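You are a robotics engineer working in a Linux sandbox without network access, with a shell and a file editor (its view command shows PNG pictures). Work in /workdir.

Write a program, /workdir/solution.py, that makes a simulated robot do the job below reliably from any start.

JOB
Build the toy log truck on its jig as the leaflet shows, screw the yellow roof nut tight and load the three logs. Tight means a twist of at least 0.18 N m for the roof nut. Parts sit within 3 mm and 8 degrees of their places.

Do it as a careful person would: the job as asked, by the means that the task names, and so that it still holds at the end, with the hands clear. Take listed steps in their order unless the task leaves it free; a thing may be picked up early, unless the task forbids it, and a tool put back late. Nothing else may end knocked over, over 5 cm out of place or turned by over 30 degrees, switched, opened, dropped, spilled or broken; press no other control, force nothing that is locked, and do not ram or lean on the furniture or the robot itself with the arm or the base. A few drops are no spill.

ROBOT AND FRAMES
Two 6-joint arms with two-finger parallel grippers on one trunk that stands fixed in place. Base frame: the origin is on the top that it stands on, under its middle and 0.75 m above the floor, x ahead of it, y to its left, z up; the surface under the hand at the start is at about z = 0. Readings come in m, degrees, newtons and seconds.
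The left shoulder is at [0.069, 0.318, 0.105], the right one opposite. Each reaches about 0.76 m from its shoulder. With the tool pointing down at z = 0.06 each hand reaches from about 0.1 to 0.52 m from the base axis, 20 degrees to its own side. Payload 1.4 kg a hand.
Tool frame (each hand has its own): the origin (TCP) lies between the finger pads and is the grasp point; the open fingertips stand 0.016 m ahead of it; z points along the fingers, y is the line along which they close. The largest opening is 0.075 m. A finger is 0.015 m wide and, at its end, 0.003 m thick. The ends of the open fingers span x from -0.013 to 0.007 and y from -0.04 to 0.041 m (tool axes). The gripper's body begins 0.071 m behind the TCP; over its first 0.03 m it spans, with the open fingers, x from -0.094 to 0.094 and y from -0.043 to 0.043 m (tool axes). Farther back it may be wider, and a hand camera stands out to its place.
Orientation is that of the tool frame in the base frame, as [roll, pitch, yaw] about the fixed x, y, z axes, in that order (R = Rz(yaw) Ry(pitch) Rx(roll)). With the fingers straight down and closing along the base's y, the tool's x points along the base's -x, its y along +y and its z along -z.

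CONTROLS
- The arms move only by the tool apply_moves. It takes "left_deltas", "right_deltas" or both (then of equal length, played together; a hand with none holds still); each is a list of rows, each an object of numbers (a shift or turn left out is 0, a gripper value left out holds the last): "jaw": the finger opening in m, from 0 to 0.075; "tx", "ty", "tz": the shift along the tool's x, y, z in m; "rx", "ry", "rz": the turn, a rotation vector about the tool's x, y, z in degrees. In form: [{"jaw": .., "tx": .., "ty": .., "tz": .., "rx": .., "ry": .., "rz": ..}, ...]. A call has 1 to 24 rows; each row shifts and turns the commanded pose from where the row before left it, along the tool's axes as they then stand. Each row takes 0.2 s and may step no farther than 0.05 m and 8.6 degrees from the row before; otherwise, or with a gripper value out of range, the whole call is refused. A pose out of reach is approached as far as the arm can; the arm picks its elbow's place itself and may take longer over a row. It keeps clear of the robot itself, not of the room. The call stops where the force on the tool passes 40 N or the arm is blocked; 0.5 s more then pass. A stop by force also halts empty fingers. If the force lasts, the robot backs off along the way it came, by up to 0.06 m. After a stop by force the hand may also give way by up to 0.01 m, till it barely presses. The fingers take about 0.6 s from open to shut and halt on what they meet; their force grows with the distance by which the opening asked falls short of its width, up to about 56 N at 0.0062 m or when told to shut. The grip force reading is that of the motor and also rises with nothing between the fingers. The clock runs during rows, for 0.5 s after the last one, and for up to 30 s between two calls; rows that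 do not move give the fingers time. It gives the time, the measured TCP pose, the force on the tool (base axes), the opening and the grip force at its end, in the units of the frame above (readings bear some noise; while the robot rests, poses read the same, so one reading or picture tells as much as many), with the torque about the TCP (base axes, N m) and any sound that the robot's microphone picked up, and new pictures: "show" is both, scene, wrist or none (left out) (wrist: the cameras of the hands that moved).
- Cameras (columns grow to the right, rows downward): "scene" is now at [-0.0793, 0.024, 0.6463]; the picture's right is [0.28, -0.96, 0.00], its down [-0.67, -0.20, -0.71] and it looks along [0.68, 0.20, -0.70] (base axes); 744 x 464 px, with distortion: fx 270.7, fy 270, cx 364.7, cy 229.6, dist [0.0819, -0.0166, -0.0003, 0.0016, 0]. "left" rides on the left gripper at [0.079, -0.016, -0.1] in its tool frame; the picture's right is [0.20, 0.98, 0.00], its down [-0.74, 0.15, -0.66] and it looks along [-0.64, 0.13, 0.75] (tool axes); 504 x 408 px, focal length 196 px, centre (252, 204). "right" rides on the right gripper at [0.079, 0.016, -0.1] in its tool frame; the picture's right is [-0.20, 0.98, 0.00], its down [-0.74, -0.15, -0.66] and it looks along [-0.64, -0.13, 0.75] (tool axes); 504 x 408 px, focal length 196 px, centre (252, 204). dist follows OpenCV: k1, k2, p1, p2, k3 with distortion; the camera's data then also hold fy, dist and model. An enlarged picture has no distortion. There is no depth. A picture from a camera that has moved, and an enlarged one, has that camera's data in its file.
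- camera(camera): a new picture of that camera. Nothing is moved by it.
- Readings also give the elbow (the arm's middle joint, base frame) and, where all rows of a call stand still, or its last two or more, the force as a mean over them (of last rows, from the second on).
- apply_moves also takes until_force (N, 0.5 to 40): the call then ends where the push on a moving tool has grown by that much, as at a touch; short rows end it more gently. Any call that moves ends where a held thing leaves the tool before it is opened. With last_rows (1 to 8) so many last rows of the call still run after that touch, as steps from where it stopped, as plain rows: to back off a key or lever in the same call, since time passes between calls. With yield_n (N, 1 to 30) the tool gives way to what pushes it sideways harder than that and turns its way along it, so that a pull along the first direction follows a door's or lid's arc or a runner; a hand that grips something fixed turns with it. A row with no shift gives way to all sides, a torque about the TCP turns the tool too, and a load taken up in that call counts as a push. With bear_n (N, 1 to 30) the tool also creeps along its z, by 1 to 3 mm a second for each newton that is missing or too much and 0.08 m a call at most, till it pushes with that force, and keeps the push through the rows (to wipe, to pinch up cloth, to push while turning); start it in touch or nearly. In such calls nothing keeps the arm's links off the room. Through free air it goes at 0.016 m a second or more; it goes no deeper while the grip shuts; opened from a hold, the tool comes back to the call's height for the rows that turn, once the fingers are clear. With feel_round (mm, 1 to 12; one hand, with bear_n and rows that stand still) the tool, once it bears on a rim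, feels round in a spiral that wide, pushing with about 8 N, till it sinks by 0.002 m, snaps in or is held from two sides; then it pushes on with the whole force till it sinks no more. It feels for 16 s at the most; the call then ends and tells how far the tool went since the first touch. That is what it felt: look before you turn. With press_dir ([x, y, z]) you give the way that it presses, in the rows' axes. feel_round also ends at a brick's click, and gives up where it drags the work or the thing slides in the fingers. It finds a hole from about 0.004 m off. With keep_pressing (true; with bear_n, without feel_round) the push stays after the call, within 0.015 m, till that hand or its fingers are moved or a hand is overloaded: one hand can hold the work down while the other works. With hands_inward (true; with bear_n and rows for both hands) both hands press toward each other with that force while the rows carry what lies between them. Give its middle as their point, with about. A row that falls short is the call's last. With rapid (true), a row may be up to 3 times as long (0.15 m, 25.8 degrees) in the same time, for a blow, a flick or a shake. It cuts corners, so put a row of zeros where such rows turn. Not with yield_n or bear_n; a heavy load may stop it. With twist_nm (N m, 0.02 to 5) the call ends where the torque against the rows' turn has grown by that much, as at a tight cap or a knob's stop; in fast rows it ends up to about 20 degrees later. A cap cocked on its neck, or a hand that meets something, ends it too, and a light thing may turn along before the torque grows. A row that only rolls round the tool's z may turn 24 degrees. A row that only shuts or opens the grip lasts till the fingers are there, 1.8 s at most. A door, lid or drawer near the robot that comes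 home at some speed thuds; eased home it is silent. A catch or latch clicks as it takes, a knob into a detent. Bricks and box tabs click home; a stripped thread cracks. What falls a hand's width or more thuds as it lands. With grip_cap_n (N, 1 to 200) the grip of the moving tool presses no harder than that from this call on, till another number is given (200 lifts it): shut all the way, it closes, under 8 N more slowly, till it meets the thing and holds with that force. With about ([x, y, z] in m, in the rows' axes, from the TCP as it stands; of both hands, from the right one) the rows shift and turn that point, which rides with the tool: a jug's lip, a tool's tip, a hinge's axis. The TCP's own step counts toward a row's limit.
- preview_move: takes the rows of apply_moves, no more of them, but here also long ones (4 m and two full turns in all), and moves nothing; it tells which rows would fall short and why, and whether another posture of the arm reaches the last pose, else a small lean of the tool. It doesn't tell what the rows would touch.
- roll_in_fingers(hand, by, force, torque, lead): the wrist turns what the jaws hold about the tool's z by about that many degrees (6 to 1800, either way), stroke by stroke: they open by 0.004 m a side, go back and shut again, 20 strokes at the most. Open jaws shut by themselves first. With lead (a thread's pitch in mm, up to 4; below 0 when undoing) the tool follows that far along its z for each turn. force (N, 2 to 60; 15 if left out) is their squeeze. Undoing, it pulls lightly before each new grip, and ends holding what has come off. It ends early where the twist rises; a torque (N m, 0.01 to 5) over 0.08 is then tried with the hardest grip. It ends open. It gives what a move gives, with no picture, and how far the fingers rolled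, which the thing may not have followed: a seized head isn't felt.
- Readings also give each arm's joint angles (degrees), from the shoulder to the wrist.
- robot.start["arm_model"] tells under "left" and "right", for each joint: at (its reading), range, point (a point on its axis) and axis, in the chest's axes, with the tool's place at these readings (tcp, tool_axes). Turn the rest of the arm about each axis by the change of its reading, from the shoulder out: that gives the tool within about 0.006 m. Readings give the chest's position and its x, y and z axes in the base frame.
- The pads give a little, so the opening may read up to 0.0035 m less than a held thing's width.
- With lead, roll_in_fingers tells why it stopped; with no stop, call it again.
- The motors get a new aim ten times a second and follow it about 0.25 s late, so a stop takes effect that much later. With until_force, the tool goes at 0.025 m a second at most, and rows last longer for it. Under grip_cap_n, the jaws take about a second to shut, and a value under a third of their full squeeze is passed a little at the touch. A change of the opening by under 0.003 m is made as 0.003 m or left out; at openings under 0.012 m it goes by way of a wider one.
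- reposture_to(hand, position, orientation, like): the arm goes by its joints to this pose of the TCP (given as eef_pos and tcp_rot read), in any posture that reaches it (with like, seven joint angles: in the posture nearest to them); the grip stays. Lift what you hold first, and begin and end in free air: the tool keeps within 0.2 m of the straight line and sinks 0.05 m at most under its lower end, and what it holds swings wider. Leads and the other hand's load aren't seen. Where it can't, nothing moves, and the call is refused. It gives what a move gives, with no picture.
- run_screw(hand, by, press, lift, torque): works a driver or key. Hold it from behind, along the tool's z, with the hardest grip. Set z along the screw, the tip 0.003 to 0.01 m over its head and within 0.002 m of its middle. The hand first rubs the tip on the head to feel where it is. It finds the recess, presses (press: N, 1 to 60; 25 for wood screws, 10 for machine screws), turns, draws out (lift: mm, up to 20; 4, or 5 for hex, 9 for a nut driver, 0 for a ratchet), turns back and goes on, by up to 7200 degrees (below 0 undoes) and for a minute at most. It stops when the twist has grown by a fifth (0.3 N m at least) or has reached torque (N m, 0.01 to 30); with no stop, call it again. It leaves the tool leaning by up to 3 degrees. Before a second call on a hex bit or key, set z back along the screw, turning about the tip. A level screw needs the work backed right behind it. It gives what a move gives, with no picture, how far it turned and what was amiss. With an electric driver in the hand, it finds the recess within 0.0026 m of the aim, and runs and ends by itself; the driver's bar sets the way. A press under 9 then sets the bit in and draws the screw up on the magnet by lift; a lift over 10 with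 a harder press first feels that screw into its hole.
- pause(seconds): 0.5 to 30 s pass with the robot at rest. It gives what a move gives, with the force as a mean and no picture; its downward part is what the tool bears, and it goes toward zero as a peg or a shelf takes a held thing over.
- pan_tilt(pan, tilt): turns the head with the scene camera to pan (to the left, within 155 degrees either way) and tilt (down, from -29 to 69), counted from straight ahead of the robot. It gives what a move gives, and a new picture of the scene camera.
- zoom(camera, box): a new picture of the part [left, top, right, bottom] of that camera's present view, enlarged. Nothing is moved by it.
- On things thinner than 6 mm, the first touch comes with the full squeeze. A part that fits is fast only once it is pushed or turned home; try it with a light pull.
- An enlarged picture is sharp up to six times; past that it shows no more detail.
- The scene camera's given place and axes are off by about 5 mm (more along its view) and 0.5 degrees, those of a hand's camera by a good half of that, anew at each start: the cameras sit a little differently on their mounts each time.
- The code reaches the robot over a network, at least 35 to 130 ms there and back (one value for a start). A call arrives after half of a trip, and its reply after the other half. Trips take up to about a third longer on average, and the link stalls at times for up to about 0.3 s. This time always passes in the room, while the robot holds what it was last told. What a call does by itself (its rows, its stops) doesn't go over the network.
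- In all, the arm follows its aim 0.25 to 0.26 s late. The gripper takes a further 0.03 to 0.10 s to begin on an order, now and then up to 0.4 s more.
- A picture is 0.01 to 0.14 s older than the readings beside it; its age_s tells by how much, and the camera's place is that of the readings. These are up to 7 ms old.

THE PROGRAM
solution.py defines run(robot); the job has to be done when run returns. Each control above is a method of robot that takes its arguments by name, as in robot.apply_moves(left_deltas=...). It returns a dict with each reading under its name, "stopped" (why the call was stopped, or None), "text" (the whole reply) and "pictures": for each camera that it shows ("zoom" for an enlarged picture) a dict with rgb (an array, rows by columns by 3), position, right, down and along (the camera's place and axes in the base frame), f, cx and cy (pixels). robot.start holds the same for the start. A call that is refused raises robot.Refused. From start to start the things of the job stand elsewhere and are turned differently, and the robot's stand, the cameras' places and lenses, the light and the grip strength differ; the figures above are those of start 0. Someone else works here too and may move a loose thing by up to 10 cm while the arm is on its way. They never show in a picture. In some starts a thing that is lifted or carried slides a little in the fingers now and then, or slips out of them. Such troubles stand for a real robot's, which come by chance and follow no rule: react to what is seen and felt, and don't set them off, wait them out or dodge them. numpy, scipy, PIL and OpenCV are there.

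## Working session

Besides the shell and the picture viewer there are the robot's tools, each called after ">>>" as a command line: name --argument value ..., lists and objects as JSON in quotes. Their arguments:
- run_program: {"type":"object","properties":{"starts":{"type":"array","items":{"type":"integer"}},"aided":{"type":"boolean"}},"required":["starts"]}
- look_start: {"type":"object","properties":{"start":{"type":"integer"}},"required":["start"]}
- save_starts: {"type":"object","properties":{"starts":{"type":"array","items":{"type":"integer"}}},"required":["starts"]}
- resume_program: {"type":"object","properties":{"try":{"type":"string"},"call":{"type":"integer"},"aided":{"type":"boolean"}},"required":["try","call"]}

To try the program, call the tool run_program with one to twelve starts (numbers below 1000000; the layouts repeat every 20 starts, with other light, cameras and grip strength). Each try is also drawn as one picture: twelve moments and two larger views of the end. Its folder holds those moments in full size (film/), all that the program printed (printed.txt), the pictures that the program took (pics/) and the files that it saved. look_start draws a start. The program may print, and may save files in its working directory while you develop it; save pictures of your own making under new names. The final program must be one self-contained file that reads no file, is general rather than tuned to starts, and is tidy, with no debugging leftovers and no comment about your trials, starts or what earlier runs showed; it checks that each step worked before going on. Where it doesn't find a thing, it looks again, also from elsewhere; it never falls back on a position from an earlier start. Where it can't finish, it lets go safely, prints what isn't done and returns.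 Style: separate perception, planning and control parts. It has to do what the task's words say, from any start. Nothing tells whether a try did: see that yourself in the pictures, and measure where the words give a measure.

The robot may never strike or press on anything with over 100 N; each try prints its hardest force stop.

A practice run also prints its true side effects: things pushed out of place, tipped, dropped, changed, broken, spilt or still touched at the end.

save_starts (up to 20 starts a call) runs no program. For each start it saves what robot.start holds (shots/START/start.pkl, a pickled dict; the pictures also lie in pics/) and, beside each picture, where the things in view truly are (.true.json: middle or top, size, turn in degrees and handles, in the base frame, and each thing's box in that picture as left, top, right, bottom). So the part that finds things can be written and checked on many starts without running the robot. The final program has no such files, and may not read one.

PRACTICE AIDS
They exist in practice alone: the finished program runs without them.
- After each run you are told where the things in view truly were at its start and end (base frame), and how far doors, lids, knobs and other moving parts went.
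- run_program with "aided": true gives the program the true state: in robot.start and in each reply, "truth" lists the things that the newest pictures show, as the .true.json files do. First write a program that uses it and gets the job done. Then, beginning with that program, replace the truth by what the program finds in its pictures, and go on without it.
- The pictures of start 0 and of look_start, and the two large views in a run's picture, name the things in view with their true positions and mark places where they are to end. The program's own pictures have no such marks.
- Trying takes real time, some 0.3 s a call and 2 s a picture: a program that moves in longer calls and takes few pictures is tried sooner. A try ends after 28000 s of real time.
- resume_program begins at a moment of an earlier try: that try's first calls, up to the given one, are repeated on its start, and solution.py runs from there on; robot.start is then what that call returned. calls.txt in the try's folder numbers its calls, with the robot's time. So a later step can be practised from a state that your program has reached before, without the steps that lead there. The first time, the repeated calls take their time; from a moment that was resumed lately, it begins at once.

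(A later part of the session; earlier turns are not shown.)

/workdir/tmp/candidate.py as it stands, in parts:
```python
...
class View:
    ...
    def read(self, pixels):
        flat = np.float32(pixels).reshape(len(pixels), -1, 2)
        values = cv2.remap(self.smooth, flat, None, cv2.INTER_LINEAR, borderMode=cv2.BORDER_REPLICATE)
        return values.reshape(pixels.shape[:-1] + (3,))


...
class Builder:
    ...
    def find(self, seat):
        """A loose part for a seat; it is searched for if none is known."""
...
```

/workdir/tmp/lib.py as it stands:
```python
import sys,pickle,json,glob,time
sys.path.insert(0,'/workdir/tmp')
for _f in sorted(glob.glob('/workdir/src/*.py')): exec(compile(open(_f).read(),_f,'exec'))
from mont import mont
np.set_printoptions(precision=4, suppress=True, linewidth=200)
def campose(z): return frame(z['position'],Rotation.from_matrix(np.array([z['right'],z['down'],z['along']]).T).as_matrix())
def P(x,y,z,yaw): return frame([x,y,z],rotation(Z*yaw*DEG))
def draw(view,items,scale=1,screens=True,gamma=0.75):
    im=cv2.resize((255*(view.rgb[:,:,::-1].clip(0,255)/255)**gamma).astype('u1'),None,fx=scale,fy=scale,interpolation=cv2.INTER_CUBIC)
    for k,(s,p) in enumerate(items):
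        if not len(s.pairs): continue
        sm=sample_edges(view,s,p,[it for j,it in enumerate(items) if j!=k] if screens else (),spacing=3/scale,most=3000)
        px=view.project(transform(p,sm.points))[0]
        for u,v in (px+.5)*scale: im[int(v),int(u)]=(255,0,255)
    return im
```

```bash
cd /workdir; grep -n "=====" runs/038_start52/log.txt | sed -n 7,10p; awk '/===== roof nut/{on=1} /===== exhaust/{on=0} on' runs/038_start52/log.txt | tail -135 | cut -c1-175 | grep -v "^.*jaw" | awk 'NR<45 || NR%4==0 || NR>100'
```

```text
486:[ 387.8 c361] ===== roof cpu 117 wall 823
536:[ 429.7 c401] ===== roof nut cpu 123 wall 880
792:[ 751.7 c627] ===== exhaust stack cpu 137 wall 1637
816:[ 771.2 c644] ===== exhaust stack cpu 142 wall 1659
[ 571.4 c502]   v277 scene f1867 deck 0.90/261 d0.2,0.0; cab 0.88/204 d0.1,0.0; hood 0.78/152 d0.1,0.0; roof  0.84/38 d0.1,0.0
[ 571.4 c502]   nut [ 42.14   1.15 104.41]
[ 572.9 c503]     move 1 (343,289,150) face 77 lean 10 miss [0.3, -0.4, -0.3, -0.2, 0.0, -0.0] F [-1.2, -0.7, -1.2] Mz -0.01  
[ 580.3 c505]     wiggle 23 (344,296,149) face -103 lean 11 miss [1.4, 2.1, -0.2, 1.2, -0.3, -0.7] F [1.4, -1.7, 2.2] Mz 0.08 guarded 
[ 580.3 c506]   v278 left f421 cab 0.94/139 d1.8,0.2; roof 0.85/128 d0.2,0.2; stake 0.72/112 d1.0,0.2; roof  0.88/77 d0.7,0.0
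[ 580.3 c507]   v279 scene f1867 deck 0.90/240 d0.1,0.1; cab 0.87/204 d0.0,0.0; hood 0.71/152 d0.1,0.0; roof  0.69/29 d0.0,0.0
[ 580.3 c507]   nut [ 42.15   1.17 103.87]
[ 587.3 c509]     wiggle 23 (342,288,149) face 77 lean 10 miss [0.4, 1.3, 0.1, 0.2, -0.1, 0.1] F [-1.4, -0.3, -1.1] Mz -0.04  
[ 587.3 c510]   v280 left f440 roof 0.87/113 d2.1,0.4; cab 0.90/108 d0.4,0.1; roof  0.87/79 d0.3,0.1; deck 0.85/68 d0.3,0.1
[ 587.3 c511]   v281 scene f1867 deck 0.90/262 d0.1,0.0; cab 0.89/204 d0.0,0.0; hood 0.77/152 d0.1,0.0; roof  0.82/36 d0.1,0.0
[ 587.3 c511]   nut [ 42.16   1.18 103.77]
[ 588.9 c512]     move 1 (343,290,149) face 77 lean 10 miss [-0.2, -1.1, -0.3, 0.3, 0.0, -0.3] F [0.8, -1.2, 0.6] Mz 0.03  
[ 589.9 c513]     move 1 (343,289,149) face 77 lean 10 miss [-0.0, -0.3, -0.5, 0.3, 0.0, -0.2] F [-1.5, -0.5, -0.9] Mz -0.01  
[ 599.2 c516]     wiggle 24 (343,295,148) face -107 lean 11 miss [2.3, 3.2, -0.5, 1.2, -0.4, -0.4] F [-1.5, -1.5, 0.5] Mz 0.04 guarded 
[ 599.2 c517]   v282 left f421 cab 0.93/140 d2.1,0.2; roof 0.86/128 d0.2,0.2; stake 0.69/128 d1.0,0.2; roof  0.85/78 d0.8,0.1
[ 599.2 c518]   v283 scene f1890 deck 0.89/241 d0.1,0.1; cab 0.87/203 d0.1,0.0; hood 0.72/154 d0.1,0.0; roof  0.60/30 d0.0,0.0
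[ 599.2 c518]   nut [ 42.16   1.2  103.2 ]
[ 606.3 c520]     wiggle 23 (341,289,148) face 73 lean 10 miss [1.0, -0.1, 0.0, 0.2, -0.4, 0.1] F [-0.1, 0.3, 1.4] Mz 0.01  
[ 606.3 c521]   v284 left f435 roof 0.87/116 d2.3,0.4; cab 0.90/108 d0.3,0.1; roof  0.87/78 d0.1,0.0; hood 0.87/64 d0.2,0.1
[ 606.3 c522]   v285 scene f1890 deck 0.90/263 d0.2,0.0; cab 0.88/203 d0.1,0.0; hood 0.78/154 d0.1,0.0; roof  0.88/39 d0.1,0.0
[ 606.3 c522]   nut [ 42.17   1.21 103.23]
[ 607.8 c523]     move 1 (343,289,149) face 73 lean 10 miss [0.0, 0.0, -0.6, -0.0, -0.0, -0.2] F [0.2, -0.2, -0.4] Mz -0.01  
[ 623.2 c526]     wiggle 46 (344,296,148) face -107 lean 11 miss [1.5, 2.3, -0.3, 0.7, -0.2, -0.5] F [-1.3, -0.5, 0.3] Mz 0.06 guarded 
[ 623.2 c527]   v286 left f426 cab 0.92/140 d2.0,0.2; stake 0.67/129 d0.3,0.1; roof 0.88/124 d0.1,0.1; roof  0.88/78 d0.8,0.0
[ 623.2 c528]   v287 scene f1890 deck 0.90/241 d0.1,0.0; cab 0.89/203 d0.0,0.0; hood 0.72/154 d0.1,0.0; roof  0.65/29 d0.0,0.0
[ 623.2 c528]   nut [ 42.17   1.22 102.6 ]
[ 631.6 c531]     wiggle 27 (344,288,147) face 103 lean 10 miss [1.4, 0.5, 0.7, -0.1, -0.2, 0.1] F [-1.8, -0.2, -1.1] Mz -0.01  
[ 631.6 c532]   v288 left f380 cab 0.90/108 d2.5,0.6; roof 0.62/108 d0.1,0.6; hood 0.33/97 d0.2,0.1; roof  0.89/69 d0.2,0.0
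[ 631.6 c533]   v289 scene f1890 deck 0.90/260 d0.2,0.1; cab 0.83/192 d0.2,0.1; hood 0.69/154 d0.2,0.1; roof  0.90/19 d0.1,0.0
[ 631.6 c533]   nut [ 42.17   1.22 102.79]
[ 633.2 c534]     move 1 (346,288,148) face 103 lean 10 miss [-0.4, 0.5, -0.1, 0.3, 0.1, -0.1] F [3.7, -2.1, 0.1] Mz 0.03  
[ 641.6 c536]     wiggle 53 (339,290,147) face 31 lean 10 miss [6.1, 8.1, -0.2, -0.0, -0.6, -138.5] F [0.6, 0.7, 1.9] Mz -0.09 guarded stopped in row 20 (left hand): the torqu
[ 641.6 c537]   v290 left f371 deck 0.87/230 d1.1,0.2; cab 0.80/162 d0.4,0.2; hood 0.73/114 d1.2,0.1; roof  0.88/45 d0.1,0.1
[ 641.6 c538]   v291 scene f1890 deck 0.90/252 d0.3,0.1; cab 0.74/179 d0.3,0.0; hood 0.66/153 d0.1,0.0; roof  0.84/29 d0.2,0.0
[ 641.6 c538]   nut [ 42.16   1.22 102.6 ]
[ 645.7 c540]     wiggle 8 (341,285,148) face 91 lean 10 miss [2.7, 3.6, 0.2, -0.3, 0.6, -0.1] F [1.4, 1.0, 1.2] Mz -0.08  
[ 645.7 c541]   v292 left f409 roof 0.91/108 d0.5,0.4; cab 0.89/100 d1.0,0.2; hood 0.70/82 d0.2,0.1; roof  0.86/73 d0.5,0.0
[ 645.7 c542]   v293 scene f1890 deck 0.90/258 d0.1,0.1; cab 0.65/176 d0.4,0.1; hood 0.69/155 d0.1,0.0; roof  0.92/23 d0.0,0.0
[ 645.7 c542]   nut [ 42.16   1.23 102.92]
[ 647.3 c543]     move 1 (342,288,147) face 91 lean 10 miss [2.0, 0.9, 0.5, -0.0, -0.0, -0.3] F [-1.1, -0.5, -0.5] Mz 0.04  
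[ 648.4 c544]     move 1 (343,288,147) face 91 lean 10 miss [1.5, 0.8, 0.6, -0.0, -0.0, -0.3] F [-1.6, -1.0, -0.5] Mz 0.0  
[ 667.3 c547]     wiggle 50 (343,298,147) face -85 lean 10 miss [2.9, 0.0, 0.4, 0.0, 0.2, -22.6] F [0.5, 0.8, 0.0] Mz -0.04 guarded stopped in row 22 (left hand): the torque g
[ 667.3 c548]   v294 left f393 cab 0.58/86 d3.4,2.0; stake 0.54/132 d4.8,1.1; roof 0.31/110 d0.4,0.1; roof  0.58/56 d1.0,0.2
[ 667.3 c549]   v295 scene f1890 deck 0.85/241 d0.2,0.4; cab 0.35/203 d0.1,0.0; hood 0.77/154 d0.2,0.1; roof  0.72/23 d0.1,0.0
[ 674.3 c553]   v297 scene f1890 deck 0.87/262 d0.3,0.3; cab 0.37/203 d0.1,0.0; hood 0.77/155 d0.2,0.0; roof  0.92/20 d0.0,0.0
[ 679.4 c557]     wiggle 1 (344,288,147) face 91 lean 10 miss [-0.2, 1.1, -0.4, 0.2, -0.0, 0.1] F [-2.3, -0.7, -0.5] Mz 0.05 guarded 
[ 683.5 c561]     wiggle 1 (342,289,147) face 75 lean 10 miss [0.9, 0.4, -0.2, 0.2, -0.2, -0.2] F [-3.2, -1.0, -0.6] Mz 0.03 guarded 
[ 687.7 c565]     wiggle 1 (341,289,147) face 60 lean 10 miss [0.9, 0.8, -0.1, 0.1, -0.2, -0.7] F [-0.8, -1.1, -0.6] Mz 0.11 guarded 
[ 691.8 c569]     wiggle 1 (340,290,147) face 43 lean 10 miss [0.9, 0.6, 0.1, 0.1, -0.3, -0.5] F [-0.7, 0.3, 0.2] Mz 0.07 guarded 
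[ 696.0 c573]     wiggle 1 (339,292,147) face 28 lean 10 miss [0.6, -0.2, 0.1, 0.2, -0.3, -0.8] F [0.4, -2.2, 0.7] Mz 0.12 guarded 
[ 700.1 c577]     wiggle 1 (339,293,147) face 12 lean 9 miss [0.8, -0.1, -0.0, 0.3, -0.5, -0.7] F [-1.5, -3.3, 0.1] Mz 0.13 guarded 
[ 704.2 c581]     wiggle 1 (338,294,147) face -4 lean 9 miss [1.3, 0.5, -0.0, 0.2, -0.5, -0.7] F [1.8, -1.8, 0.0] Mz 0.08 guarded 
[ 708.3 c585]     wiggle 1 (339,294,147) face -20 lean 10 miss [0.9, 1.3, 0.2, 0.2, -0.3, -0.8] F [-2.9, 0.0, -2.1] Mz 0.06 guarded 
[ 712.4 c589]     wiggle 1 (340,296,147) face -36 lean 10 miss [0.5, 0.8, 0.2, 0.2, -0.3, -0.9] F [2.2, -1.1, 2.0] Mz 0.11 guarded 
[ 716.6 c593]     wiggle 1 (341,297,147) face -52 lean 10 miss [0.6, 0.4, 0.4, 0.2, -0.4, -0.9] F [-2.3, -1.1, -1.9] Mz 0.12 guarded 
[ 720.7 c597]     wiggle 1 (342,298,147) face -68 lean 10 miss [0.4, 0.1, 0.2, 0.2, -0.4, -1.0] F [-0.8, -0.8, -1.0] Mz 0.14 guarded 
[ 724.8 c601]     wiggle 1 (343,298,147) face -84 lean 10 miss [0.9, 0.0, 0.4, 0.2, -0.4, -0.9] F [-1.7, -1.6, -0.9] Mz 0.15 guarded 
[ 728.9 c605]     wiggle 1 (344,298,147) face -100 lean 10 miss [0.9, 0.1, 0.1, 0.1, -0.3, -1.5] F [-0.8, -0.4, -0.2] Mz 0.35 guarded 
[ 729.9 c606]     wiggle 1 (344,298,147) face -104 lean 10 miss [0.9, 0.2, 0.2, 0.2, -0.2, -1.5] F [-0.4, -2.1, -0.2] Mz 0.24 guarded 
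[ 736.4 c608]     wiggle 23 (341,290,147) face 75 lean 10 miss [1.4, -0.7, -0.1, -0.1, -0.5, 0.2] F [-1.9, -0.6, -0.8] Mz -0.03  
[ 736.4 c609]   v298 left f434 roof 0.39/116 d3.3,1.3; cab 0.52/100 d4.2,0.9; roof  0.47/51 d1.7,0.3; deck 0.58/68 d0.6,0.4
[ 736.4 c610]   v299 scene f1890 deck 0.87/258 d0.1,0.1; cab 0.32/203 d0.1,0.0; hood 0.65/155 d0.1,0.0; roof  0.81/36 d0.2,0.0
[ 736.4 c610]   nut [ 42.17   1.23 101.29]
[ 738.1 c611]     move 1 (343,288,148) face 75 lean 10 miss [-0.3, 0.8, -1.2, 0.0, 0.1, -0.2] F [1.7, -0.2, 0.3] Mz -0.04  
[ 739.1 c612]     move 1 (343,289,148) face 75 lean 10 miss [-0.2, 0.3, -1.1, 0.0, 0.2, -0.0] F [1.1, -1.1, 1.9] Mz -0.02  
[ 741.2 c614]     wiggle 1 (343,289,148) face 70 lean 10 miss [-0.9, 0.1, -1.4, 0.2, 0.4, 0.9] F [5.6, -1.8, 4.4] Mz -0.03 guarded 
[ 742.2 c615]     wiggle 1 (343,289,148) face 68 lean 10 miss [-0.8, 0.5, -1.2, 0.3, 0.2, -0.5] F [1.9, -1.5, 2.2] Mz 0.08 guarded 
[ 743.3 c616]     wiggle 1 (343,289,147) face 64 lean 10 miss [-0.6, 0.8, -0.9, 0.4, 0.1, -0.8] F [0.6, -1.4, 0.6] Mz 0.12 guarded 
[ 744.3 c617]     wiggle 1 (342,289,147) face 60 lean 10 miss [-0.5, 0.9, -0.8, 0.4, 0.2, -1.4] F [0.5, -0.3, 2.4] Mz 0.2 guarded 
[ 745.3 c618]     wiggle 1 (342,289,148) face 57 lean 10 miss [-0.6, 1.2, -1.1, 0.4, 0.2, -1.9] F [2.1, -1.0, 2.4] Mz 0.23 guarded 
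[ 746.3 c619]     wiggle 1 (342,289,148) face 53 lean 10 miss [-0.6, 1.1, -1.2, 0.6, 0.2, -2.4] F [1.7, -0.6, 3.1] Mz 0.32 guarded 
[ 747.4 c620]     wiggle 1 (341,289,147) face 49 lean 10 miss [-0.6, 1.4, -0.8, 0.6, 0.1, -2.2] F [-3.7, -0.2, 0.1] Mz 0.35 guarded 
[ 748.4 c621]     wiggle 1 (341,289,147) face 46 lean 10 miss [-0.6, 0.9, -0.9, 0.7, 0.2, -2.9] F [1.5, -0.8, 2.4] Mz 0.42 guarded 
[ 749.4 c622]     move 1 (341,289,147) face 46 lean 10 miss [-0.3, -0.0, 0.2, -0.0, -0.0, -0.3] F [-1.6, -1.2, -0.8] Mz 0.03 guarded 
[ 751.7 c624]     move 4 (342,289,182) face 46 lean 9 miss [0.2, -0.6, 0.9, -0.2, -0.2, -0.1] F [-2.1, -0.6, -2.6] Mz -0.01  
[ 751.7 c625]   v300 left f196 wheel 0.63/104 d0.7,0.3; hood 0.64/87 d0.5,0.4; deck 0.72/82 d0.4,0.2; cab 0.40/71 d0.0,0.0; roof 0.36/67 d0.2,0.0; roof  0.79/32 d1.1,0.0
[ 751.7 c626]   v301 left f685 roof 0.19/235 d0.5,0.0; cab 0.28/132 d0.3,0.0; deck 0.78/165 d0.5,0.2; roof  0.75/110 d0.3,0.2; hood 0.67/39 d0.5,0.0; wheel 0.55/30 d0.0,0.0
[ 751.7 c627]   v302 scene f1865 deck 0.86/271 d0.5,0.3; cab 0.33/204 d0.1,0.0; hood 0.64/161 d0.1,0.0; exhau 0.68/81 d0.0,0.0; roof  0.77/68 d0.1,0.3
[ 751.7 c627] CHECK True roof nut [0.2, 1.0, 0.0, 0.0, 0.0, 0.0]
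```

```bash
cd /workdir; python - <<'E'
import glob,re
for f in sorted(glob.glob('runs/0[23]*/log.txt')):
    t=open(f).read().split('\n')[-26:]
    y={}
    for l in t:
        m=re.search(r'\]\s+(chassis|cab|roof|hood) \[.*yaw (-?[\d.]+)',l)
        if m: y[m[1]]=float(m[2])
    if len(y)==4:
        d=lambda k:((y[k]-y['chassis']+45)%90-45)
        txt=open(f).read(); i=txt.rfind('===== roof nut'); j=txt.find('=====',i+10); seg=txt[i:j]
        z=[int(m[1]) for m in re.finditer(r'wiggle 1 \(\d+,\d+,(\d+)\)',seg)]; lean=re.findall(r'wiggle 1 .* lean (\d+)',seg)
        print(f.split('/')[1], f"cab {d('cab'):5.1f} roof {d('roof'):5.1f} hood {d('hood'):5.1f}", 'z',min(z) if z else None,'lean',lean[-1] if lean else None,'steps',len(z))
E
```

```text
021_start0 cab  -0.6 roof  -0.6 hood  -0.3 z 148 lean 10 steps 10
021_start4 cab  -0.5 roof  -0.4 hood  -0.4 z 146 lean 10 steps 5
027_start10 cab   0.2 roof   0.3 hood   0.6 z 145 lean 0 steps 4
027_start3 cab  -0.6 roof  -1.0 hood   0.0 z 143 lean 10 steps 6
027_start6 cab  -0.2 roof   0.0 hood   0.2 z 145 lean 10 steps 6
027_start7 cab  -1.2 roof  -1.9 hood  -0.3 z 145 lean 11 steps 12
027_start8 cab  -0.2 roof  -0.1 hood  -0.1 z 143 lean 10 steps 4
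028_start9 cab -12.4 roof   7.8 hood   0.3 z None lean None steps 0
031_start12 cab  -0.1 roof   0.0 hood   0.0 z 151 lean 9 steps 3
031_start13 cab  -1.0 roof  -0.8 hood   0.6 z 152 lean 10 steps 4
031_start14 cab  -0.2 roof  -0.1 hood  -0.5 z 148 lean 9 steps 10
031_start15 cab  -0.8 roof  -0.9 hood   0.1 z 146 lean 10 steps 5
031_start16 cab  -0.6 roof  -1.0 hood   0.3 z 144 lean 10 steps 5
031_start17 cab  -0.5 roof  -0.5 hood   0.2 z 143 lean 9 steps 20
031_start19 cab   0.2 roof   0.6 hood  -0.1 z 145 lean 10 steps 6
031_start9 cab   0.1 roof   0.0 hood   0.4 z 147 lean 10 steps 4
032_start20 cab  -0.1 roof  -0.1 hood   0.7 z 146 lean 10 steps 4
032_start21 cab  -2.8 roof  -3.0 hood  -0.6 z 144 lean 1 steps 9
032_start22 cab   0.0 roof   0.5 hood   0.8 z 144 lean 10 steps 3
032_start23 cab  -0.8 roof  -0.7 hood  -0.4 z 143 lean 10 steps 3
032_start24 cab   0.2 roof   0.1 hood   0.0 z 148 lean 9 steps 5
032_start25 cab  -0.4 roof  -0.5 hood  -0.2 z 144 lean 1 steps 9
032_start29 cab  -0.4 roof  -0.3 hood   0.9 z 147 lean 10 steps 3
032_start31 cab  -1.1 roof  -1.1 hood   0.4 z 148 lean 10 steps 9
032_start36 cab  -1.3 roof  -1.4 hood   1.9 z 144 lean 10 steps 3
032_start38 cab  -0.2 roof  -0.2 hood   0.0 z 150 lean 10 steps 3
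033_start40 cab  -0.6 roof  -0.6 hood   0.3 z 143 lean 11 steps 19
033_start47 cab  -0.4 roof  -0.3 hood  -0.1 z 146 lean 10 steps 14
035_start41 cab   3.3 roof   3.4 hood   0.6 z None lean None steps 0
036_start54 cab  -0.7 roof  -0.6 hood   0.6 z 152 lean 9 steps 8
038_start52 cab  -6.2 roof  -6.5 hood  -1.1 z 147 lean 10 steps 58
038_start62 cab  -0.6 roof  -0.7 hood  -0.1 z 144 lean 9 steps 8
038_start63 cab  -0.5 roof  -0.4 hood   0.0 z 143 lean 11 steps 7
038_start67 cab  -1.3 roof  -1.2 hood   0.4 z 146 lean 10 steps 8
038_start68 cab  -0.3 roof  -0.3 hood   2.5 z 144 lean 10 steps 5
038_start72 cab  -0.3 roof   0.8 hood   1.5 z 153 lean 10 steps 2
038_start73 cab  -0.4 roof  -0.4 hood   0.7 z 152 lean 10 steps 5
038_start75 cab  -0.5 roof  -0.1 hood  -0.1 z 143 lean 9 steps 6
038_start77 cab   0.1 roof   0.2 hood   0.0 z 143 lean 9 steps 9
038_start78 cab  -0.5 roof  -0.4 hood   0.8 z 146 lean 10 steps 4
```

```bash
cd /workdir; for r in runs/038*; do echo "== $r"; head -n -2 $r/printed.txt; done; cat tmp/lg.sh tmp/show.py
```

```text
== runs/038_start52
c643 exhaust stack: the exhaust stack slid in the fingers
c665 exhaust stack: the exhaust stack lies otherwise than it seemed
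== runs/038_start62
c268 cab: the arm was stopped (stopped in row 3 (left hand): the held thing left the tool; the commanded pose is now the measured one)
== runs/038_start63
== runs/038_start67
c163 deck: the fingers met something on their way to the deck
== runs/038_start68
== runs/038_start72
== runs/038_start73
c177 deck: the deck slid in the fingers
c381 roof nut: the roof nut lies otherwise than it seemed
== runs/038_start75
c603 exhaust stack: the exhaust stack lies otherwise than it seemed
== runs/038_start77
c260 hood: the hood lies otherwise than it seemed
c619 exhaust stack: the exhaust stack lies otherwise than it seemed
c631 exhaust stack: the exhaust stack lies otherwise than it seemed
c639 exhaust stack: the exhaust stack lies otherwise than it seemed
== runs/038_start78
c787 stake 4: the stake lies otherwise than it seemed
c794 stake 4: the stake lies otherwise than it seemed
#!/bin/sh
# lg.sh RUN from to [all] -> compact log between calls
f=$(ls /workdir/runs/$1*/log.txt | head -1)
awk -v a=$2 -v b=$3 'match($0,/c[0-9]+\]/){n=substr($0,RSTART+1,RLENGTH-2)+0} n>=a&&n<=b' $f | { if [ "$4" = all ]; then cat; elif [ "$4" = brief ]; then grep -v -e '  v[0-9]' -e '  move' -e '  wiggle' -e '  jaw'; else grep -v '  v[0-9]'; fi; } | sed -E 's/^\[ *[0-9.]+ //; s/ +/ /g; s/, /,/g; s/-0\.0([],])/0\1/g; s/([^0-9])0\.0([],])/\10\2/g; s/guarded/g/; s/ Mz -?0\.0[0-9]*//' | cut -c1-${W:-150}
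# show.py RUN cols scale idx...   (idx: n, nb = before fit, nr = raw)
exec(open('/workdir/tmp/lib.py').read())
KINDS={k.name:k for k in list(globals().values()) if isinstance(k,Kind)}
def load(run): return pickle.load(open(glob.glob(f'/workdir/runs/{run}*/log.pkl')[0],'rb'))
def view_of(e,when='after'): return View(np.float32(cv2.imdecode(e['jpg'],1)[:,:,::-1]),e['focal'],e['centre'],e['pose'] if when=='after' else e['pose0'],e['camera'])
def render(e,mode,scale):
    when='before' if mode=='b' else 'after'; v=view_of(e,when); s=e[when]
    items=[(KINDS[n].shape,p) for n,p,h in s['things']]+[(finger_shape(s['opening']),s['hand'])]
    if e['camera']=='scene' and mode!='r':
        b=Bench(pickle.load(open('/workdir/shots/0/start.pkl','rb'))); b.hand.joints=s['joints']; b.hand.stand.pose=s.get('stand',np.eye(4)); b.hand.correct(np.r_[np.zeros(6),s['errors']]); b.opening=s['opening']; items=items[:-1]+b.robot_screens('scene')
    im=draw(v,[] if mode=='r' else items,scale)
    cv2.putText(im,f"{e['i']}{mode} {e['tag']} c{e['call']}",(3,14),0,0.5,(0,255,255),1); return im
if __name__=='__main__' and len(sys.argv)>4:
    L=load(sys.argv[1])['log']; ims=[]
    for a in sys.argv[4:]:
        mode=a[-1] if a[-1] in 'br' else ''; ims.append(render(L[int(a.rstrip('br'))],mode,float(sys.argv[3])))
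    mont(ims,int(sys.argv[2]),'/workdir/tmp/m.png')
```

```bash
cd /workdir; W=190 sh tmp/lg.sh 038_start77 606 650 all | grep -v "  jaw"; echo; W=190 sh tmp/lg.sh 038_start78 778 803 all
```

```text
c606] wiggle 1 (341,283,143) face 51 lean 9 miss [0.9,2.7,2.7,0.5,-0.8,-2.1] F [-3.3,-0.9,-0.7] Mz 0.27 g 
c607] wiggle 1 (341,283,143) face 47 lean 9 miss [1.2,2.8,2.7,0.6,-0.8,-2.2] F [6.7,0.4,3.7] Mz 0.18 g 
c608] wiggle 1 (341,283,143) face 43 lean 9 miss [1.1,3.4,2.9,0.8,-0.9,-2.5] F [0.7,-0.8,1.0] Mz 0.35 g 
c609] wiggle 1 (340,284,143) face 40 lean 9 miss [1.1,2.7,2.8,0.8,-0.9,-3.0] F [1.2,-1.3,2.1] Mz 0.44 g 
c610] move 1 (340,283,143) face 40 lean 9 miss [0.1,0.6,0.2,0.1,-0.1,-0.1] F [0.7,0.8,4.0] g 
c611] jaw 0.034 0.0341
c612] move 4 (343,281,173) face 40 lean 9 miss [-2.1,2.1,4.8,0.3,-0.3,-0.1] F [-0.4,1.1,-0.8] 
c613] v313 left f196 deck 0.67/149 d2.5,1.4; wheel 0.58/98 d0.2,0.0; hood 0.73/86 d0.2,0.0; cab 0.78/83 d0.2,0.1; roof 0.80/67 d0.3,0.1; roof 0.80/32 d0.3,0.0
c614] v314 left f687 roof 0.86/213 d0.2,0.2; cab 0.86/131 d0,0.1; deck 0.91/189 d0.1,0.1; wheel 0.53/142 d0,0.0; roof 0.81/112 d0.4,0.2
c615] v315 scene f1662 deck 0.41/269 d0.6,0.2; wheel 0.20/222 d0.5,0.1; wheel 0.29/210 d0.6,0.0; hood 0.74/188 d0.9,0.3; cab 0.69/176 d0.4,0.2; roof 0.85/57 d0.5,0.2
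c615] CHECK True roof nut [0.6,-0.5,0,0.0,0,0.0]
c615] ===== exhaust stack cpu 158 wall 1565
c616] v316 scene f1662 cab 0.77/176 d0.2,0.1; hood 0.74/149 d0.1,0.0; deck 0.62/114 d0.2,0.1; roof 0.81/112 d0,0.1; exhau 0.73/69 d0.2,2.8; roof 0.87/57 d0.2,0.0
c616] examine scene True yaw 5
c616] plan (522,234,59) face -5 lean 20 -> (341,240,123) face -2 lean 20 direct w 19 cost 0.1
c616] jaw 0.034 0.0341
c617] move 49 (524,233,97) face -5 lean 20 miss [-2.0,1.7,1.7,0.2,0.5,0.2] F [-2.0,0.6,-0.3] 
c618] v317 left f196 exhau 0.49/45 d1.3,1.5; mat 0.88/122 d0.5,0.1
c619] v318 left f685 exhau 0.36/140 d0.6,4.3; mat 0.92/109 d0.1,0.0
c619] forget exhaust stack [524. 234. 33.] False
c619] examine left False yaw 4
c619] MISHAP in take the exhaust stack lies otherwise than it seemed
c619] RECOVER True
c620] jaw 0.041 0.041
c621] move 4 (524,232,137) face -5 lean 20 miss [-0.9,-0.2,0.8,0,-0.1,-0.1] F [-12.0,3.1,-6.7] 
c621] ===== exhaust stack cpu 162 wall 1577
c625] v319 scene f540 stake 0.96/92 d0,0.0; log 0.58/72 d0,0.0; log 0.66/68 d0,0.0; hood 0.63/65 d0,0.0; wheel 0.70/66 d0,0.0
c625] v320 scene f674 stake 0.95/115 d0,0.0; log 0.64/90 d0,0.0; log 0.63/85 d0,0.0; hood 0.56/81 d0,0.0; log 0.65/80 d0.1,0.0
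c625] v321 scene f812 stake 0.96/104 d0,0.0; hood 0.58/98 d0,0.0; wheel 0.72/97 d0,0.0; deck 0.78/89 d0,0.0; cab 0.88/88 d0,0.0
c625] v322 scene f957 cab 0.90/80 d0,0.0; wheel 0.81/59 d0,0.0; deck 0.86/46 d0,0.0; roof 0.85/32 d0,0.0; roof 0.70/28 d0,0.0
c625] found exhaust stack [524. 234. 33.] [0. 0. 1.]
c626] v323 scene f1682 cab 0.85/167 d0,0.0; hood 0.69/139 d0,0.0; roof 0.88/84 d0,0.0; deck 0.74/89 d0,0.0; exhau 0.72/71 d0.2,0.2; roof 0.83/55 d0,0.0
c626] examine scene True yaw 1
c626] plan (524,234,55) face 111 lean 10 -> (343,239,119) face -102 lean 10 direct w 19 cost 0.0
c627] jaw 0.034 0.0341
c629] move 29 (524,233,94) face 110 lean 10 miss [0.2,1.0,1.0,0.1,0.1,0.8] F [0.6,-0.1,0.3] 
c630] v324 left f196 stake 0.84/117 d4.5,0.8; wheel 0.43/83 d1.1,0.2; hood 0.59/65 d1.0,0.1; cab 0.67/68 d0.6,0.1; exhau 0.18/34 d0.2,0.5; deck 0.45/40 d0.1,0.0
c630] JUMP [11.8,0.8,-1.4,0.5,1.7,0.2]
c631] v325 left f685 exhau 0.40/105 d0.4,0.4
c631] forget exhaust stack [536. 235. 31.] False
c631] found exhaust stack [477. 245. 33.] [-0. -0. 1.]
c631] examine left False yaw 1
c631] MISHAP in take the exhaust stack lies otherwise than it seemed
c631] RECOVER True
c632] jaw 0.041 0.041
c633] move 4 (524,234,131) face 110 lean 11 miss [-1.3,-0.1,0.6,0.2,-0.1,-0.1] F [-9.3,-0.7,-4.7] 
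c633] ===== exhaust stack cpu 169 wall 1601
c634] v326 scene f1681 deck 0.72/210 d0.1,0.1; hood 0.67/202 d0,0.0; cab 0.87/171 d0,0.0; roof 0.85/125 d0,0.0; wheel 0.59/96 d0,0.0; exhau 0.18/68 d0.4,0.0
c634] forget exhaust stack [477. 246. 33.] True
c634] found exhaust stack [524. 234. 33.] [0. 0. 1.]
c634] examine scene False yaw 0
c635] v327 scene f1682 cab 0.87/172 d0,0.0; hood 0.69/139 d0,0.0; roof 0.88/124 d0,0.0; deck 0.78/101 d0,0.0; exhau 0.70/70 d0,5.2; roof 0.85/61 d0,0.0
c635] examine scene True yaw 8
c635] plan (522,233,59) face 38 lean 20 -> (341,240,122) face -2 lean 20 direct w 19 cost 0.1
c636] jaw 0.034 0.0341
c637] move 26 (523,233,99) face 38 lean 20 miss [-1.0,-0.4,-0.3,0.5,0.1,-0.6] F [8.8,-1.6,2.8] 
c638] v328 left f196 wheel 0.69/85 d1.7,0.4; exhau 0.16/40 d0.8,0.1; wheel 0.83/17 d0.8,0.2; deck 0.83/18 d0.2,0.0; mat 0.87/30 d0.1,0.0
c638] JUMP [4.7,-2.0,-2.5,-0.4,0.9,-4.6]
c639] v329 left f634 exhau 0.41/128 d2.4,1.0
c639] JUMP [4.0,3.1,-5.5,0,-0.8,-1.3]
c639] examine left True yaw -178
c639] MISHAP in take the exhaust stack lies otherwise than it seemed
c639] RECOVER 0
c640] jaw 0.041 0.041
c641] move 4 (523,233,137) face 39 lean 22 miss [-0.5,0.9,2.6,-0.1,-0.3,0.2] F [-1.1,-0.4,-1.6] 
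c641] ===== exhaust stack cpu 173 wall 1616
c642] v330 scene f1682 cab 0.90/158 d0,0.0; hood 0.68/139 d0,0.0; deck 0.78/87 d0,0.0; roof 0.91/78 d0,0.0; exhau 0.76/65 d1.3,0.5; roof 0.83/41 d0,0.0
c642] examine scene True yaw -179
c642] plan (534,239,48) face -48 lean 20 -> (341,239,122) face -2 lean 20 direct w 19 cost 0.1
c643] jaw 0.034 0.0341
c644] move 24 (535,234,92) face -49 lean 21 miss [-1.0,4.3,-4.8,-0.1,1.1,0.3] F [0,-0.2,1.1] 
c645] v331 left f196 stake 0.73/56 d2.2,0.2; exhau 0.84/41 d1.9,0.4; log 0.63/40 d1.3,0.2; mat 0.88/24 d0.4,0.1
c646] v332 left f611 exhau 0.80/127 d0.1,0.9
c646] examine left True yaw -180
c647] move 1 (534,240,90) face -49 lean 20 miss [0.1,-1.1,-2.2,0,0.1,0.3] F [-3.9,-0.3,-0.7] 
c648] move 1 (534,238,90) face -49 lean 20 miss [-0.4,0.4,-2.3,0,0.3,0.1] F [1.7,-0.4,0.7] 
c649] move 1 (534,239,87) face -49 lean 20 miss [0.1,0.1,0.8,0,0,0.1] F [2.0,-0.3,0.5] 
c650] move 1 (533,238,72) face -49 lean 20 miss [0.3,0.4,0.3,0,-0.2,0.1] F [1.6,-0.3,0.8] g 

c778] v413 scene f1964 wheel 0.73/235 d0.1,0.0; deck 0.94/221 d0,0.0; cab 0.92/181 d0.1,0.0; roof 0.89/134 d0,0.0; roof 0.81/72 d0.1,0.0; stake 0.79/59 d0.4,0.1
c778] CHECK True stake 3 [-0.1,-0.1,0,0,0,0.0]
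c778] ===== stake 4 cpu 181 wall 1666
c778] forget stake [405. 78. 39.] True
c782] v414 scene f558 deck 0.82/124 d0,0.0; stake 0.95/96 d0,0.0; wheel 0.58/75 d0,0.0; log 0.57/75 d0,0.0; log 0.64/71 d0,0.0
c782] v415 scene f669 deck 0.85/148 d0,0.0; stake 0.94/115 d0,0.0; log 0.61/90 d0,0.0; log 0.65/85 d0,0.0; wheel 0.59/89 d0,0.0
c782] v416 scene f807 deck 0.89/178 d0,0.0; stake 0.94/105 d0,0.0; wheel 0.67/105 d0,0.0; cab 0.92/105 d0,0.0; wheel 0.67/99 d0,0.0
c782] v417 scene f942 deck 0.89/150 d0,0.0; wheel 0.63/125 d0,0.0; cab 0.94/97 d0,0.0; wheel 0.88/45 d0,0.0; roof 0.86/47 d0,0.0
c782] found stake [399. 458. 39.] [-0. -0. 1.]
c783] v418 scene f1964 wheel 0.71/235 d0,0.0; deck 0.94/214 d0,0.0; cab 0.91/183 d0,0.0; roof 0.89/130 d0,0.0; roof 0.80/72 d0,0.0; stake 0.93/23 d0.2,0.2
c783] examine scene True yaw -1
c783] plan (399,458,59) face 39 lean 10 -> (323,433,93) face 28 lean 10 direct w 8 cost 0.0
c784] jaw 0.023 0.0227
c785] move 19 (399,456,103) face 39 lean 10 miss [0.4,1.3,-3.6,-0.1,0.1,0.4] F [-0.4,-0.1,0.7] 
c786] v419 left f196 wheel 0.64/104 d0.5,0.2; deck 0.95/46 d0.2,0.0; stake 0.76/33 d0.2,0.0; stake 0.01/24 d0,0.0
c787] v420 left f687 wheel 0.77/142 d0.2,0.1; stake 0.75/119 d0.2,0.1; stake 0.01/78 d0,0.1; deck 0.94/72 d0.1,0.0
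c787] JUMP [-13.3,-5.6,-2.0,1.1,-0.9,-1.3]
c787] examine left True yaw -2
c787] MISHAP in take the stake lies otherwise than it seemed
c787] RECOVER True
c788] jaw 0.03 0.0298
c789] move 4 (397,455,140) face 39 lean 10 miss [1.8,1.1,1.5,0.1,0.1,-0.1] F [-0.6,-0.4,-1.0] 
c789] ===== stake 4 cpu 185 wall 1681
c790] v421 scene f1940 wheel 0.70/203 d0,0.0; deck 0.92/223 d0,0.0; cab 0.91/192 d0,0.0; roof 0.90/127 d0,0.0; roof 0.78/72 d0,0.0; stake 0.03/13 d0,0.0
c790] JUMP [11.6,4.6,3.6,-1.0,1.1,0]
c790] examine scene True yaw -2
c790] plan (398,456,65) face 88 lean 10 -> (322,433,97) face 28 lean 10 direct w 8 cost 0.1
c791] jaw 0.023 0.0227
c792] move 14 (398,456,104) face 88 lean 10 miss [-0.7,-0.5,0.8,0.3,-0.3,0] F [1.3,0.2,1.9] 
c793] v422 left f196 wheel 0.59/158 d0.6,0.1; stake 0.86/31 d0.2,0.1; stake 0.01/31 d0,0.0; deck 0.86/31 d0.1,0.0
c794] v423 left f685 wheel 0.58/269 d0.1,0.1; stake 0.85/113 d0.1,0.0; stake 0.00/106 d0,0.0; deck 0.84/59 d0.1,0.0
c794] forget stake [398. 457. 41.] True
c794] examine left False yaw -2
c794] MISHAP in take the stake lies otherwise than it seemed
c794] RECOVER True
c795] jaw 0.03 0.0298
c796] move 4 (398,458,144) face 88 lean 10 miss [0.8,-1.2,-0.1,-0.1,0.1,-0.2] F [5.9,2.6,2.7] 
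c796] ===== stake 4 cpu 189 wall 1697
c800] v424 scene f558 deck 0.83/119 d0,0.0; stake 0.95/96 d0,0.0; log 0.57/75 d0,0.0; log 0.63/71 d0,0.0; wheel 0.56/69 d0,0.0
c800] v425 scene f669 deck 0.85/143 d0,0.0; stake 0.94/115 d0,0.0; log 0.61/90 d0,0.0; log 0.65/85 d0,0.0; cab 0.93/85 d0,0.0
c800] v426 scene f807 deck 0.90/172 d0,0.0; stake 0.94/105 d0,0.0; cab 0.93/105 d0,0.0; wheel 0.68/99 d0,0.0; wheel 0.65/96 d0,0.0
c800] v427 scene f942 deck 0.89/145 d0,0.0; wheel 0.66/113 d0,0.0; cab 0.94/98 d0,0.0; wheel 0.87/45 d0,0.0; roof 0.84/47 d0,0.0
c800] found stake [397. 77. 39.] [-0. -0. 1.]
c801] v428 scene f1936 stake 0.93/203 d0,0.0; log 0.82/155 d0.1,0.1; hood 0.70/108 d0,0.0; stake 0.80/54 d2.4,1.0; log 0.87/52 d0,0.0; deck 0.91/58 d0,0.0
c801] examine scene True yaw -1
c801] plan (398,77,59) face -31 lean 10 -> (323,433,93) face 28 lean 10 direct w 8 cost 0.0
c802] jaw 0.023 0.0227
c803] move 44 (399,78,99) face -31 lean 10 miss [-1.5,-1.1,0.2,0.1,0,-0.7] F [5.8,-2.4,3.0] 
```

```bash
cd /workdir; grep -rl -i "chassis" --include=*.json . | head; cat shots/*/pics/*.true.json | python -c "
import sys,re,collections
print(collections.Counter(re.findall(r'\"name\": \"([^\"]*)\"',sys.stdin.read())))"; ls runs/038_start52/film; ls start0 start0/pics; head -5 runs/038_start52/calls.txt | cut -c1-200
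```

```text
./shots/8/pics/000_scene.true.json
./shots/8/pics/000_right.true.json
./shots/8/pics/000_left.true.json
Counter({'load stake': 480, 'wheel set': 360, 'toy log': 360, 'truck deck': 120, 'truck cab': 120, 'truck hood': 120, 'cab roof': 120, 'exhaust stack': 120, 'roof nut': 117, 'truck chassis': 3})
00_0s.png
01_60s.png
02_102s.png
03_149s.png
04_213s.png
05_296s.png
06_368s.png
07_508s.png
08_712s.png
09_880s.png
10_1028s.png
11_1191s.png
start0:
pics

start0/pics:
000_left.json
000_left.png
000_right.json
000_right.png
000_scene.json
000_scene.png
1 4.4 s apply_moves
2 4.5 s zoom
3 7.5 s pan_tilt
4 7.7 s zoom
5 10.6 s pan_tilt
```

```bash
cd /workdir; cat src/a_geometry.py src/b_shapes.py
```

```text
"""Builds the toy log truck on its jig.

Perception fits measured models of the parts to the edges in the pictures, planning picks grasps and
paths with the arm's own model, and control closes the loop with the hand camera and the sense of touch.
"""
import itertools
from dataclasses import dataclass, field
from functools import cached_property, lru_cache

import cv2
import numpy as np
from numpy.lib.stride_tricks import sliding_window_view
from scipy.linalg import block_diag
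from scipy.spatial import ConvexHull
from scipy.spatial.transform import Rotation

MM = 0.001
DEG = np.pi / 180
X, Y, Z = np.eye(3)


# ======================================================================================================
# Geometry: poses are 4 x 4 matrices, in metres and radians
# ======================================================================================================

def unit(vector):
    return vector / np.maximum(np.linalg.norm(vector, axis=-1, keepdims=True), 1e-12)


def cross(a, b):
    return np.array([a[1] * b[2] - a[2] * b[1], a[2] * b[0] - a[0] * b[2], a[0] * b[1] - a[1] * b[0]])


def skew(v):
    return np.array([[0, -v[2], v[1]], [v[2], 0, -v[0]], [-v[1], v[0], 0]])


def rotation(vector):
    return cv2.Rodrigues(np.asarray(vector, float))[0]


def rotation_vector(matrix):
    return Rotation.from_matrix(matrix[:3, :3]).as_rotvec()


def rotation_between(a, b):
    """The shortest turn that takes direction a to direction b."""
    axis = np.cross(a, b)
    return rotation(unit(axis) * np.arctan2(np.linalg.norm(axis), a @ b))


def angle_between(a, b):
    return np.arctan2(np.linalg.norm(np.cross(a, b)), a @ b)


def frame(position=(0, 0, 0), axes=np.eye(3)):
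    pose = np.eye(4)
    pose[:3, :3], pose[:3, 3] = axes, position
    return pose


def turn(axis, angle):
    return frame(axes=rotation(np.asarray(axis) * angle))


def inverse(pose):
    return frame(-pose[:3, :3].T @ pose[:3, 3], pose[:3, :3].T)


def transform(pose, points):
    return np.asarray(points) @ pose[:3, :3].T + pose[:3, 3]


def shifted(pose, shift):
    return frame(pose[:3, 3] + shift, pose[:3, :3])


def nudged(pose, step):
    """The pose shifted by step[:3] and turned about its own origin by step[3:], both in the outer axes."""
    return frame(pose[:3, 3] + step[:3], rotation(step[3:]) @ pose[:3, :3])


def turned_about(pose, point, vector):
    """The pose turned about a point by a rotation vector."""
    return frame(point, rotation(vector)) @ frame(-point) @ pose


def difference(goal, pose):
    """The step for which nudged(pose, step) is the goal."""
    return np.r_[goal[:3, 3] - pose[:3, 3], rotation_vector(goal[:3, :3] @ pose[:3, :3].T)]


def distance(goal, pose):
    """How far apart two poses are: (metres, radians)."""
    step = difference(goal, pose)
    return np.linalg.norm(step[:3]), np.linalg.norm(step[3:])


def carry(lever):
    """Turns a step about one point into the same step about the point that lies `lever` farther."""
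    matrix = np.eye(6)
    matrix[:3, 3:] = -skew(lever)
    return matrix


def spread(millimetres, degrees):
    """The covariance of a step with these standard deviations, each one number or three."""
    return np.diag(np.r_[np.broadcast_to(millimetres, 3) * MM, np.broadcast_to(degrees, 3) * DEG] ** 2)


def raised(poses, height):
    """A pose, or a stack of poses, shifted straight up."""
    poses = poses.copy()
    poses[..., 2, 3] += height
    return poses


def corners(middle, half_size):
    return np.asarray(middle) + np.array(list(itertools.product((-1, 1), repeat=3))) * half_size


def heading(pose):
    return np.arctan2(pose[1, 0], pose[0, 0])


# ======================================================================================================
# Shapes: convex solids and flat markings, given in millimetres
# ======================================================================================================

# Each paint's range in log brightness, log red over green and log green over blue, with the mat at MAT_COLOUR.
MAT_COLOUR = np.array([100.0, 118.0, 130.0])
PAINTS = {
    "mat": ((4.5, 5.0), (-0.17, -0.13), (-0.11, -0.07)),
    "wood": ((4.2, 6.0), (-0.04, 0.08), (0.01, 0.17)),
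    "pine": ((4.2, 5.7), (0.03, 0.13), (0.12, 0.26)),
    "log": ((4.1, 5.4), (0.09, 0.21), (0.19, 0.37)),
    "brown": ((3.4, 4.7), (0.08, 0.24), (0.04, 0.22)),
    "orange": ((3.6, 5.2), (0.22, 0.45), (0.09, 0.34)),
    "glossy orange": ((3.6, 5.4), (0.05, 0.45), (0.03, 0.34)),
    "red": ((3.5, 5.0), (0.45, 0.95), (0.10, 0.45)),
    "glossy red": ((3.0, 5.2), (0.15, 0.95), (0.05, 0.45)),
    "yellow": ((3.8, 5.5), (0.13, 0.36), (0.50, 1.40)),
    "shaded yellow": ((3.0, 5.8), (0.08, 0.36), (0.28, 1.40)),
    "green": ((3.2, 5.2), (-0.80, -0.25), (0.04, 0.34)),
    "glossy green": ((3.2, 5.5), (-0.80, -0.08), (-0.02, 0.34)),
    "black": ((2.0, 4.3), (-0.07, 0.04), (-0.07, 0.05)),
    "glossy black": ((2.0, 4.6), (-0.30, 0.10), (-0.08, 0.22)),
    "steel": ((3.6, 6.0), (-0.07, 0.08), (-0.07, 0.08)),
    "white": ((4.9, 6.0), (-0.06, 0.04), (-0.05, 0.08)),
}


@dataclass
class Solid:
    points: np.ndarray
    planes: np.ndarray
    paint: str

    def __post_init__(self):
        self.middle = (self.points.min(0) + self.points.max(0)) / 2
        self.radius = np.linalg.norm(self.points - self.middle, axis=1).max()


class Shape:
    """A rigid model: its solids hide and collide, and its edges, true to `roughness`, are what a camera can measure."""

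    def __init__(self, roughness=0.2):
        self.roughness, self.solids = roughness * MM, []
        self.points = np.zeros((0, 3))
        self.pairs = np.zeros((0, 2), int)
        self.normals = np.zeros((0, 2, 3))
        self.rounded = np.zeros(0, bool)
        self.paints = np.zeros(0, int)

    def _add_edges(self, points, pairs, normals, rounded, paint):
        self.pairs = np.vstack([self.pairs, np.asarray(pairs, int).reshape(-1, 2) + len(self.points)])
        self.points = np.vstack([self.points, points])
        self.normals = np.vstack([self.normals, np.reshape(normals, (-1, 2, 3))])
        self.rounded = np.r_[self.rounded, rounded].astype(bool)
        self.paints = np.r_[self.paints, np.full(len(pairs), list(PAINTS).index(paint))]

    def solid(self, points, paint, crease=25, edges=True):
        """Adds a convex solid. Edges flatter than `crease` degrees show only as outlines."""
        points = np.asarray(points, float) * MM
        hull = ConvexHull(points)
        normals = hull.equations[:, :3]
        face = np.repeat(np.arange(len(normals)), 3)
        other = hull.neighbors.ravel()
        pairs = hull.simplices[:, [[1, 2], [0, 2], [0, 1]]].reshape(-1, 2)
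        cosine = np.sum(normals[face] * normals[other], 1)
        keep = (other > face) & (cosine < np.cos(DEG)) & edges
        self._add_edges(points, pairs[keep], np.stack([normals[face], normals[other]], 1)[keep],
                        cosine[keep] > np.cos(crease * DEG), paint)
        planes = hull.equations[np.unique(hull.equations.round(5) + 0.0, axis=0, return_index=True)[1]]
        self.solids.append(Solid(points, planes, paint))
        return self

    def marking(self, points, normal, paint):
        """Adds the closed rim of a hole or of a painted patch; `paint` is what surrounds it."""
        index = np.arange(len(points))
        self._add_edges(np.asarray(points, float) * MM, np.c_[index, np.roll(index, 1)],
                        np.tile(normal, (len(points), 2, 1)), np.zeros(len(points)), paint)
        return self

    def keep_edges(self, keep):
        self.pairs, self.normals = self.pairs[keep], self.normals[keep]
        self.rounded, self.paints = self.rounded[keep], self.paints[keep]

    def include(self, other, pose):
        """Adds all of another shape at a pose."""
        self.pairs = np.vstack([self.pairs, other.pairs + len(self.points)])
        self.points = np.vstack([self.points, transform(pose, other.points)])
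        self.normals = np.vstack([self.normals, other.normals @ pose[:3, :3].T])
        self.rounded = np.r_[self.rounded, other.rounded]
        self.paints = np.r_[self.paints, other.paints]
        for solid in other.solids:
            self.solids.append(Solid(transform(pose, solid.points), solid.planes @ inverse(pose), solid.paint))
        return self

    @cached_property
    def middle(self):
        return (self.points.min(0) + self.points.max(0)) / 2

    @cached_property
    def radius(self):
        return np.linalg.norm(self.points - self.middle, axis=1).max()

    @cached_property
    def probes(self):
        """Points some 3 mm apart on all edges and one inside each solid, for testing contact with other shapes."""
        start, end = self.points[self.pairs[:, 0]], self.points[self.pairs[:, 1]]
        counts = np.ceil(np.linalg.norm(end - start, axis=1) / (3 * MM)).astype(int) + 1
        points = np.vstack([np.linspace(a, b, count) for a, b, count in zip(start, end, counts)])
        outermost = np.argsort(-np.linalg.norm(points - self.middle, axis=1))
        cells = np.round(points[outermost] / (2.5 * MM))
        kept = outermost[np.unique(cells, axis=0, return_index=True)[1]]
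        return np.vstack([points[kept], *(solid.middle for solid in self.solids)])

    def hides(self, points, eye):
        """Which points this shape hides from the eye, all in the shape's frame."""
        hidden = np.zeros(len(points), bool)
        rays = eye - points
        lengths = np.sum(rays ** 2, 1)

        def pass_near(body):
            along = np.clip(np.sum((body.middle - points) * rays, 1) / lengths, 0, 1)
            return np.linalg.norm(points + along[:, None] * rays - body.middle, axis=1) < body.radius

        for solid in self.solids if pass_near(self).any() else ():
            near = np.flatnonzero(pass_near(solid) & ~hidden)
            if len(near):
                height = points[near] @ solid.planes[:, :3].T + solid.planes[:, 3] + 0.25 * MM
                rate = rays[near] @ solid.planes[:, :3].T
                crossing = -height / np.where(np.abs(rate) < 1e-12, 1e-12, rate)
                enter = np.where(rate < -1e-12, crossing, 0).max(1).clip(0)
                leave = np.where(rate >= -1e-12, crossing, 1).min(1).clip(max=1)
                hidden[near] = enter < leave
        return hidden

    def clearance(self, points, limit):
        """A lower bound of the points' least distance from the shape, up to a limit; below zero inside it."""
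        for solid in self.solids:
            near = points[np.sum((points - solid.middle) ** 2, 1) < (solid.radius + max(limit, 0)) ** 2]
            if len(near):
                limit = min(limit, (near @ solid.planes[:, :3].T + solid.planes[:, 3]).max(1).min())
        return limit


def gap(shape, pose, bodies, limit=0.02):
    """The room between a shape and the nearest of some (shape, pose), up to a limit; below zero where they overlap."""
    middle = transform(pose, shape.middle)
    for other, other_pose in bodies:
        if np.linalg.norm(transform(other_pose, other.middle) - middle) < shape.radius + other.radius + limit:
            change = inverse(other_pose) @ pose
            limit = other.clearance(transform(change, shape.probes), limit)
            limit = shape.clearance(transform(inverse(change), other.probes), limit)
    return limit


def rectangle(x, y, z):
    return [(x[0], y[0], z), (x[1], y[0], z), (x[1], y[1], z), (x[0], y[1], z)]


def square(half, z, x=0.0):
    return rectangle((x - half, x + half), (-half, half), z)


def circle(radius, z, x=0.0, y=0.0, corners=32):
    angles = np.arange(corners) * 2 * np.pi / corners
    return [(x + radius * np.cos(a), y + radius * np.sin(a), z) for a in angles]


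def block(x, y, z, bevel=0.0):
    """A box whose top edges may be bevelled."""
    points = rectangle(x, y, z[0]) + rectangle(x, y, z[1] - bevel)
    if bevel:
        points += rectangle((x[0] + bevel, x[1] - bevel), (y[0] + bevel, y[1] - bevel), z[1])
    return points


def turned(profile, x=0.0, y=0.0, corners=32):
    """A body of revolution about z, from its (radius, z) profile."""
    return [point for radius, z in profile for point in circle(radius, z, x, y, corners)]


def quarter_turn(points, quarters):
    return np.asarray(points) @ rotation(Z * quarters * np.pi / 2).T
```

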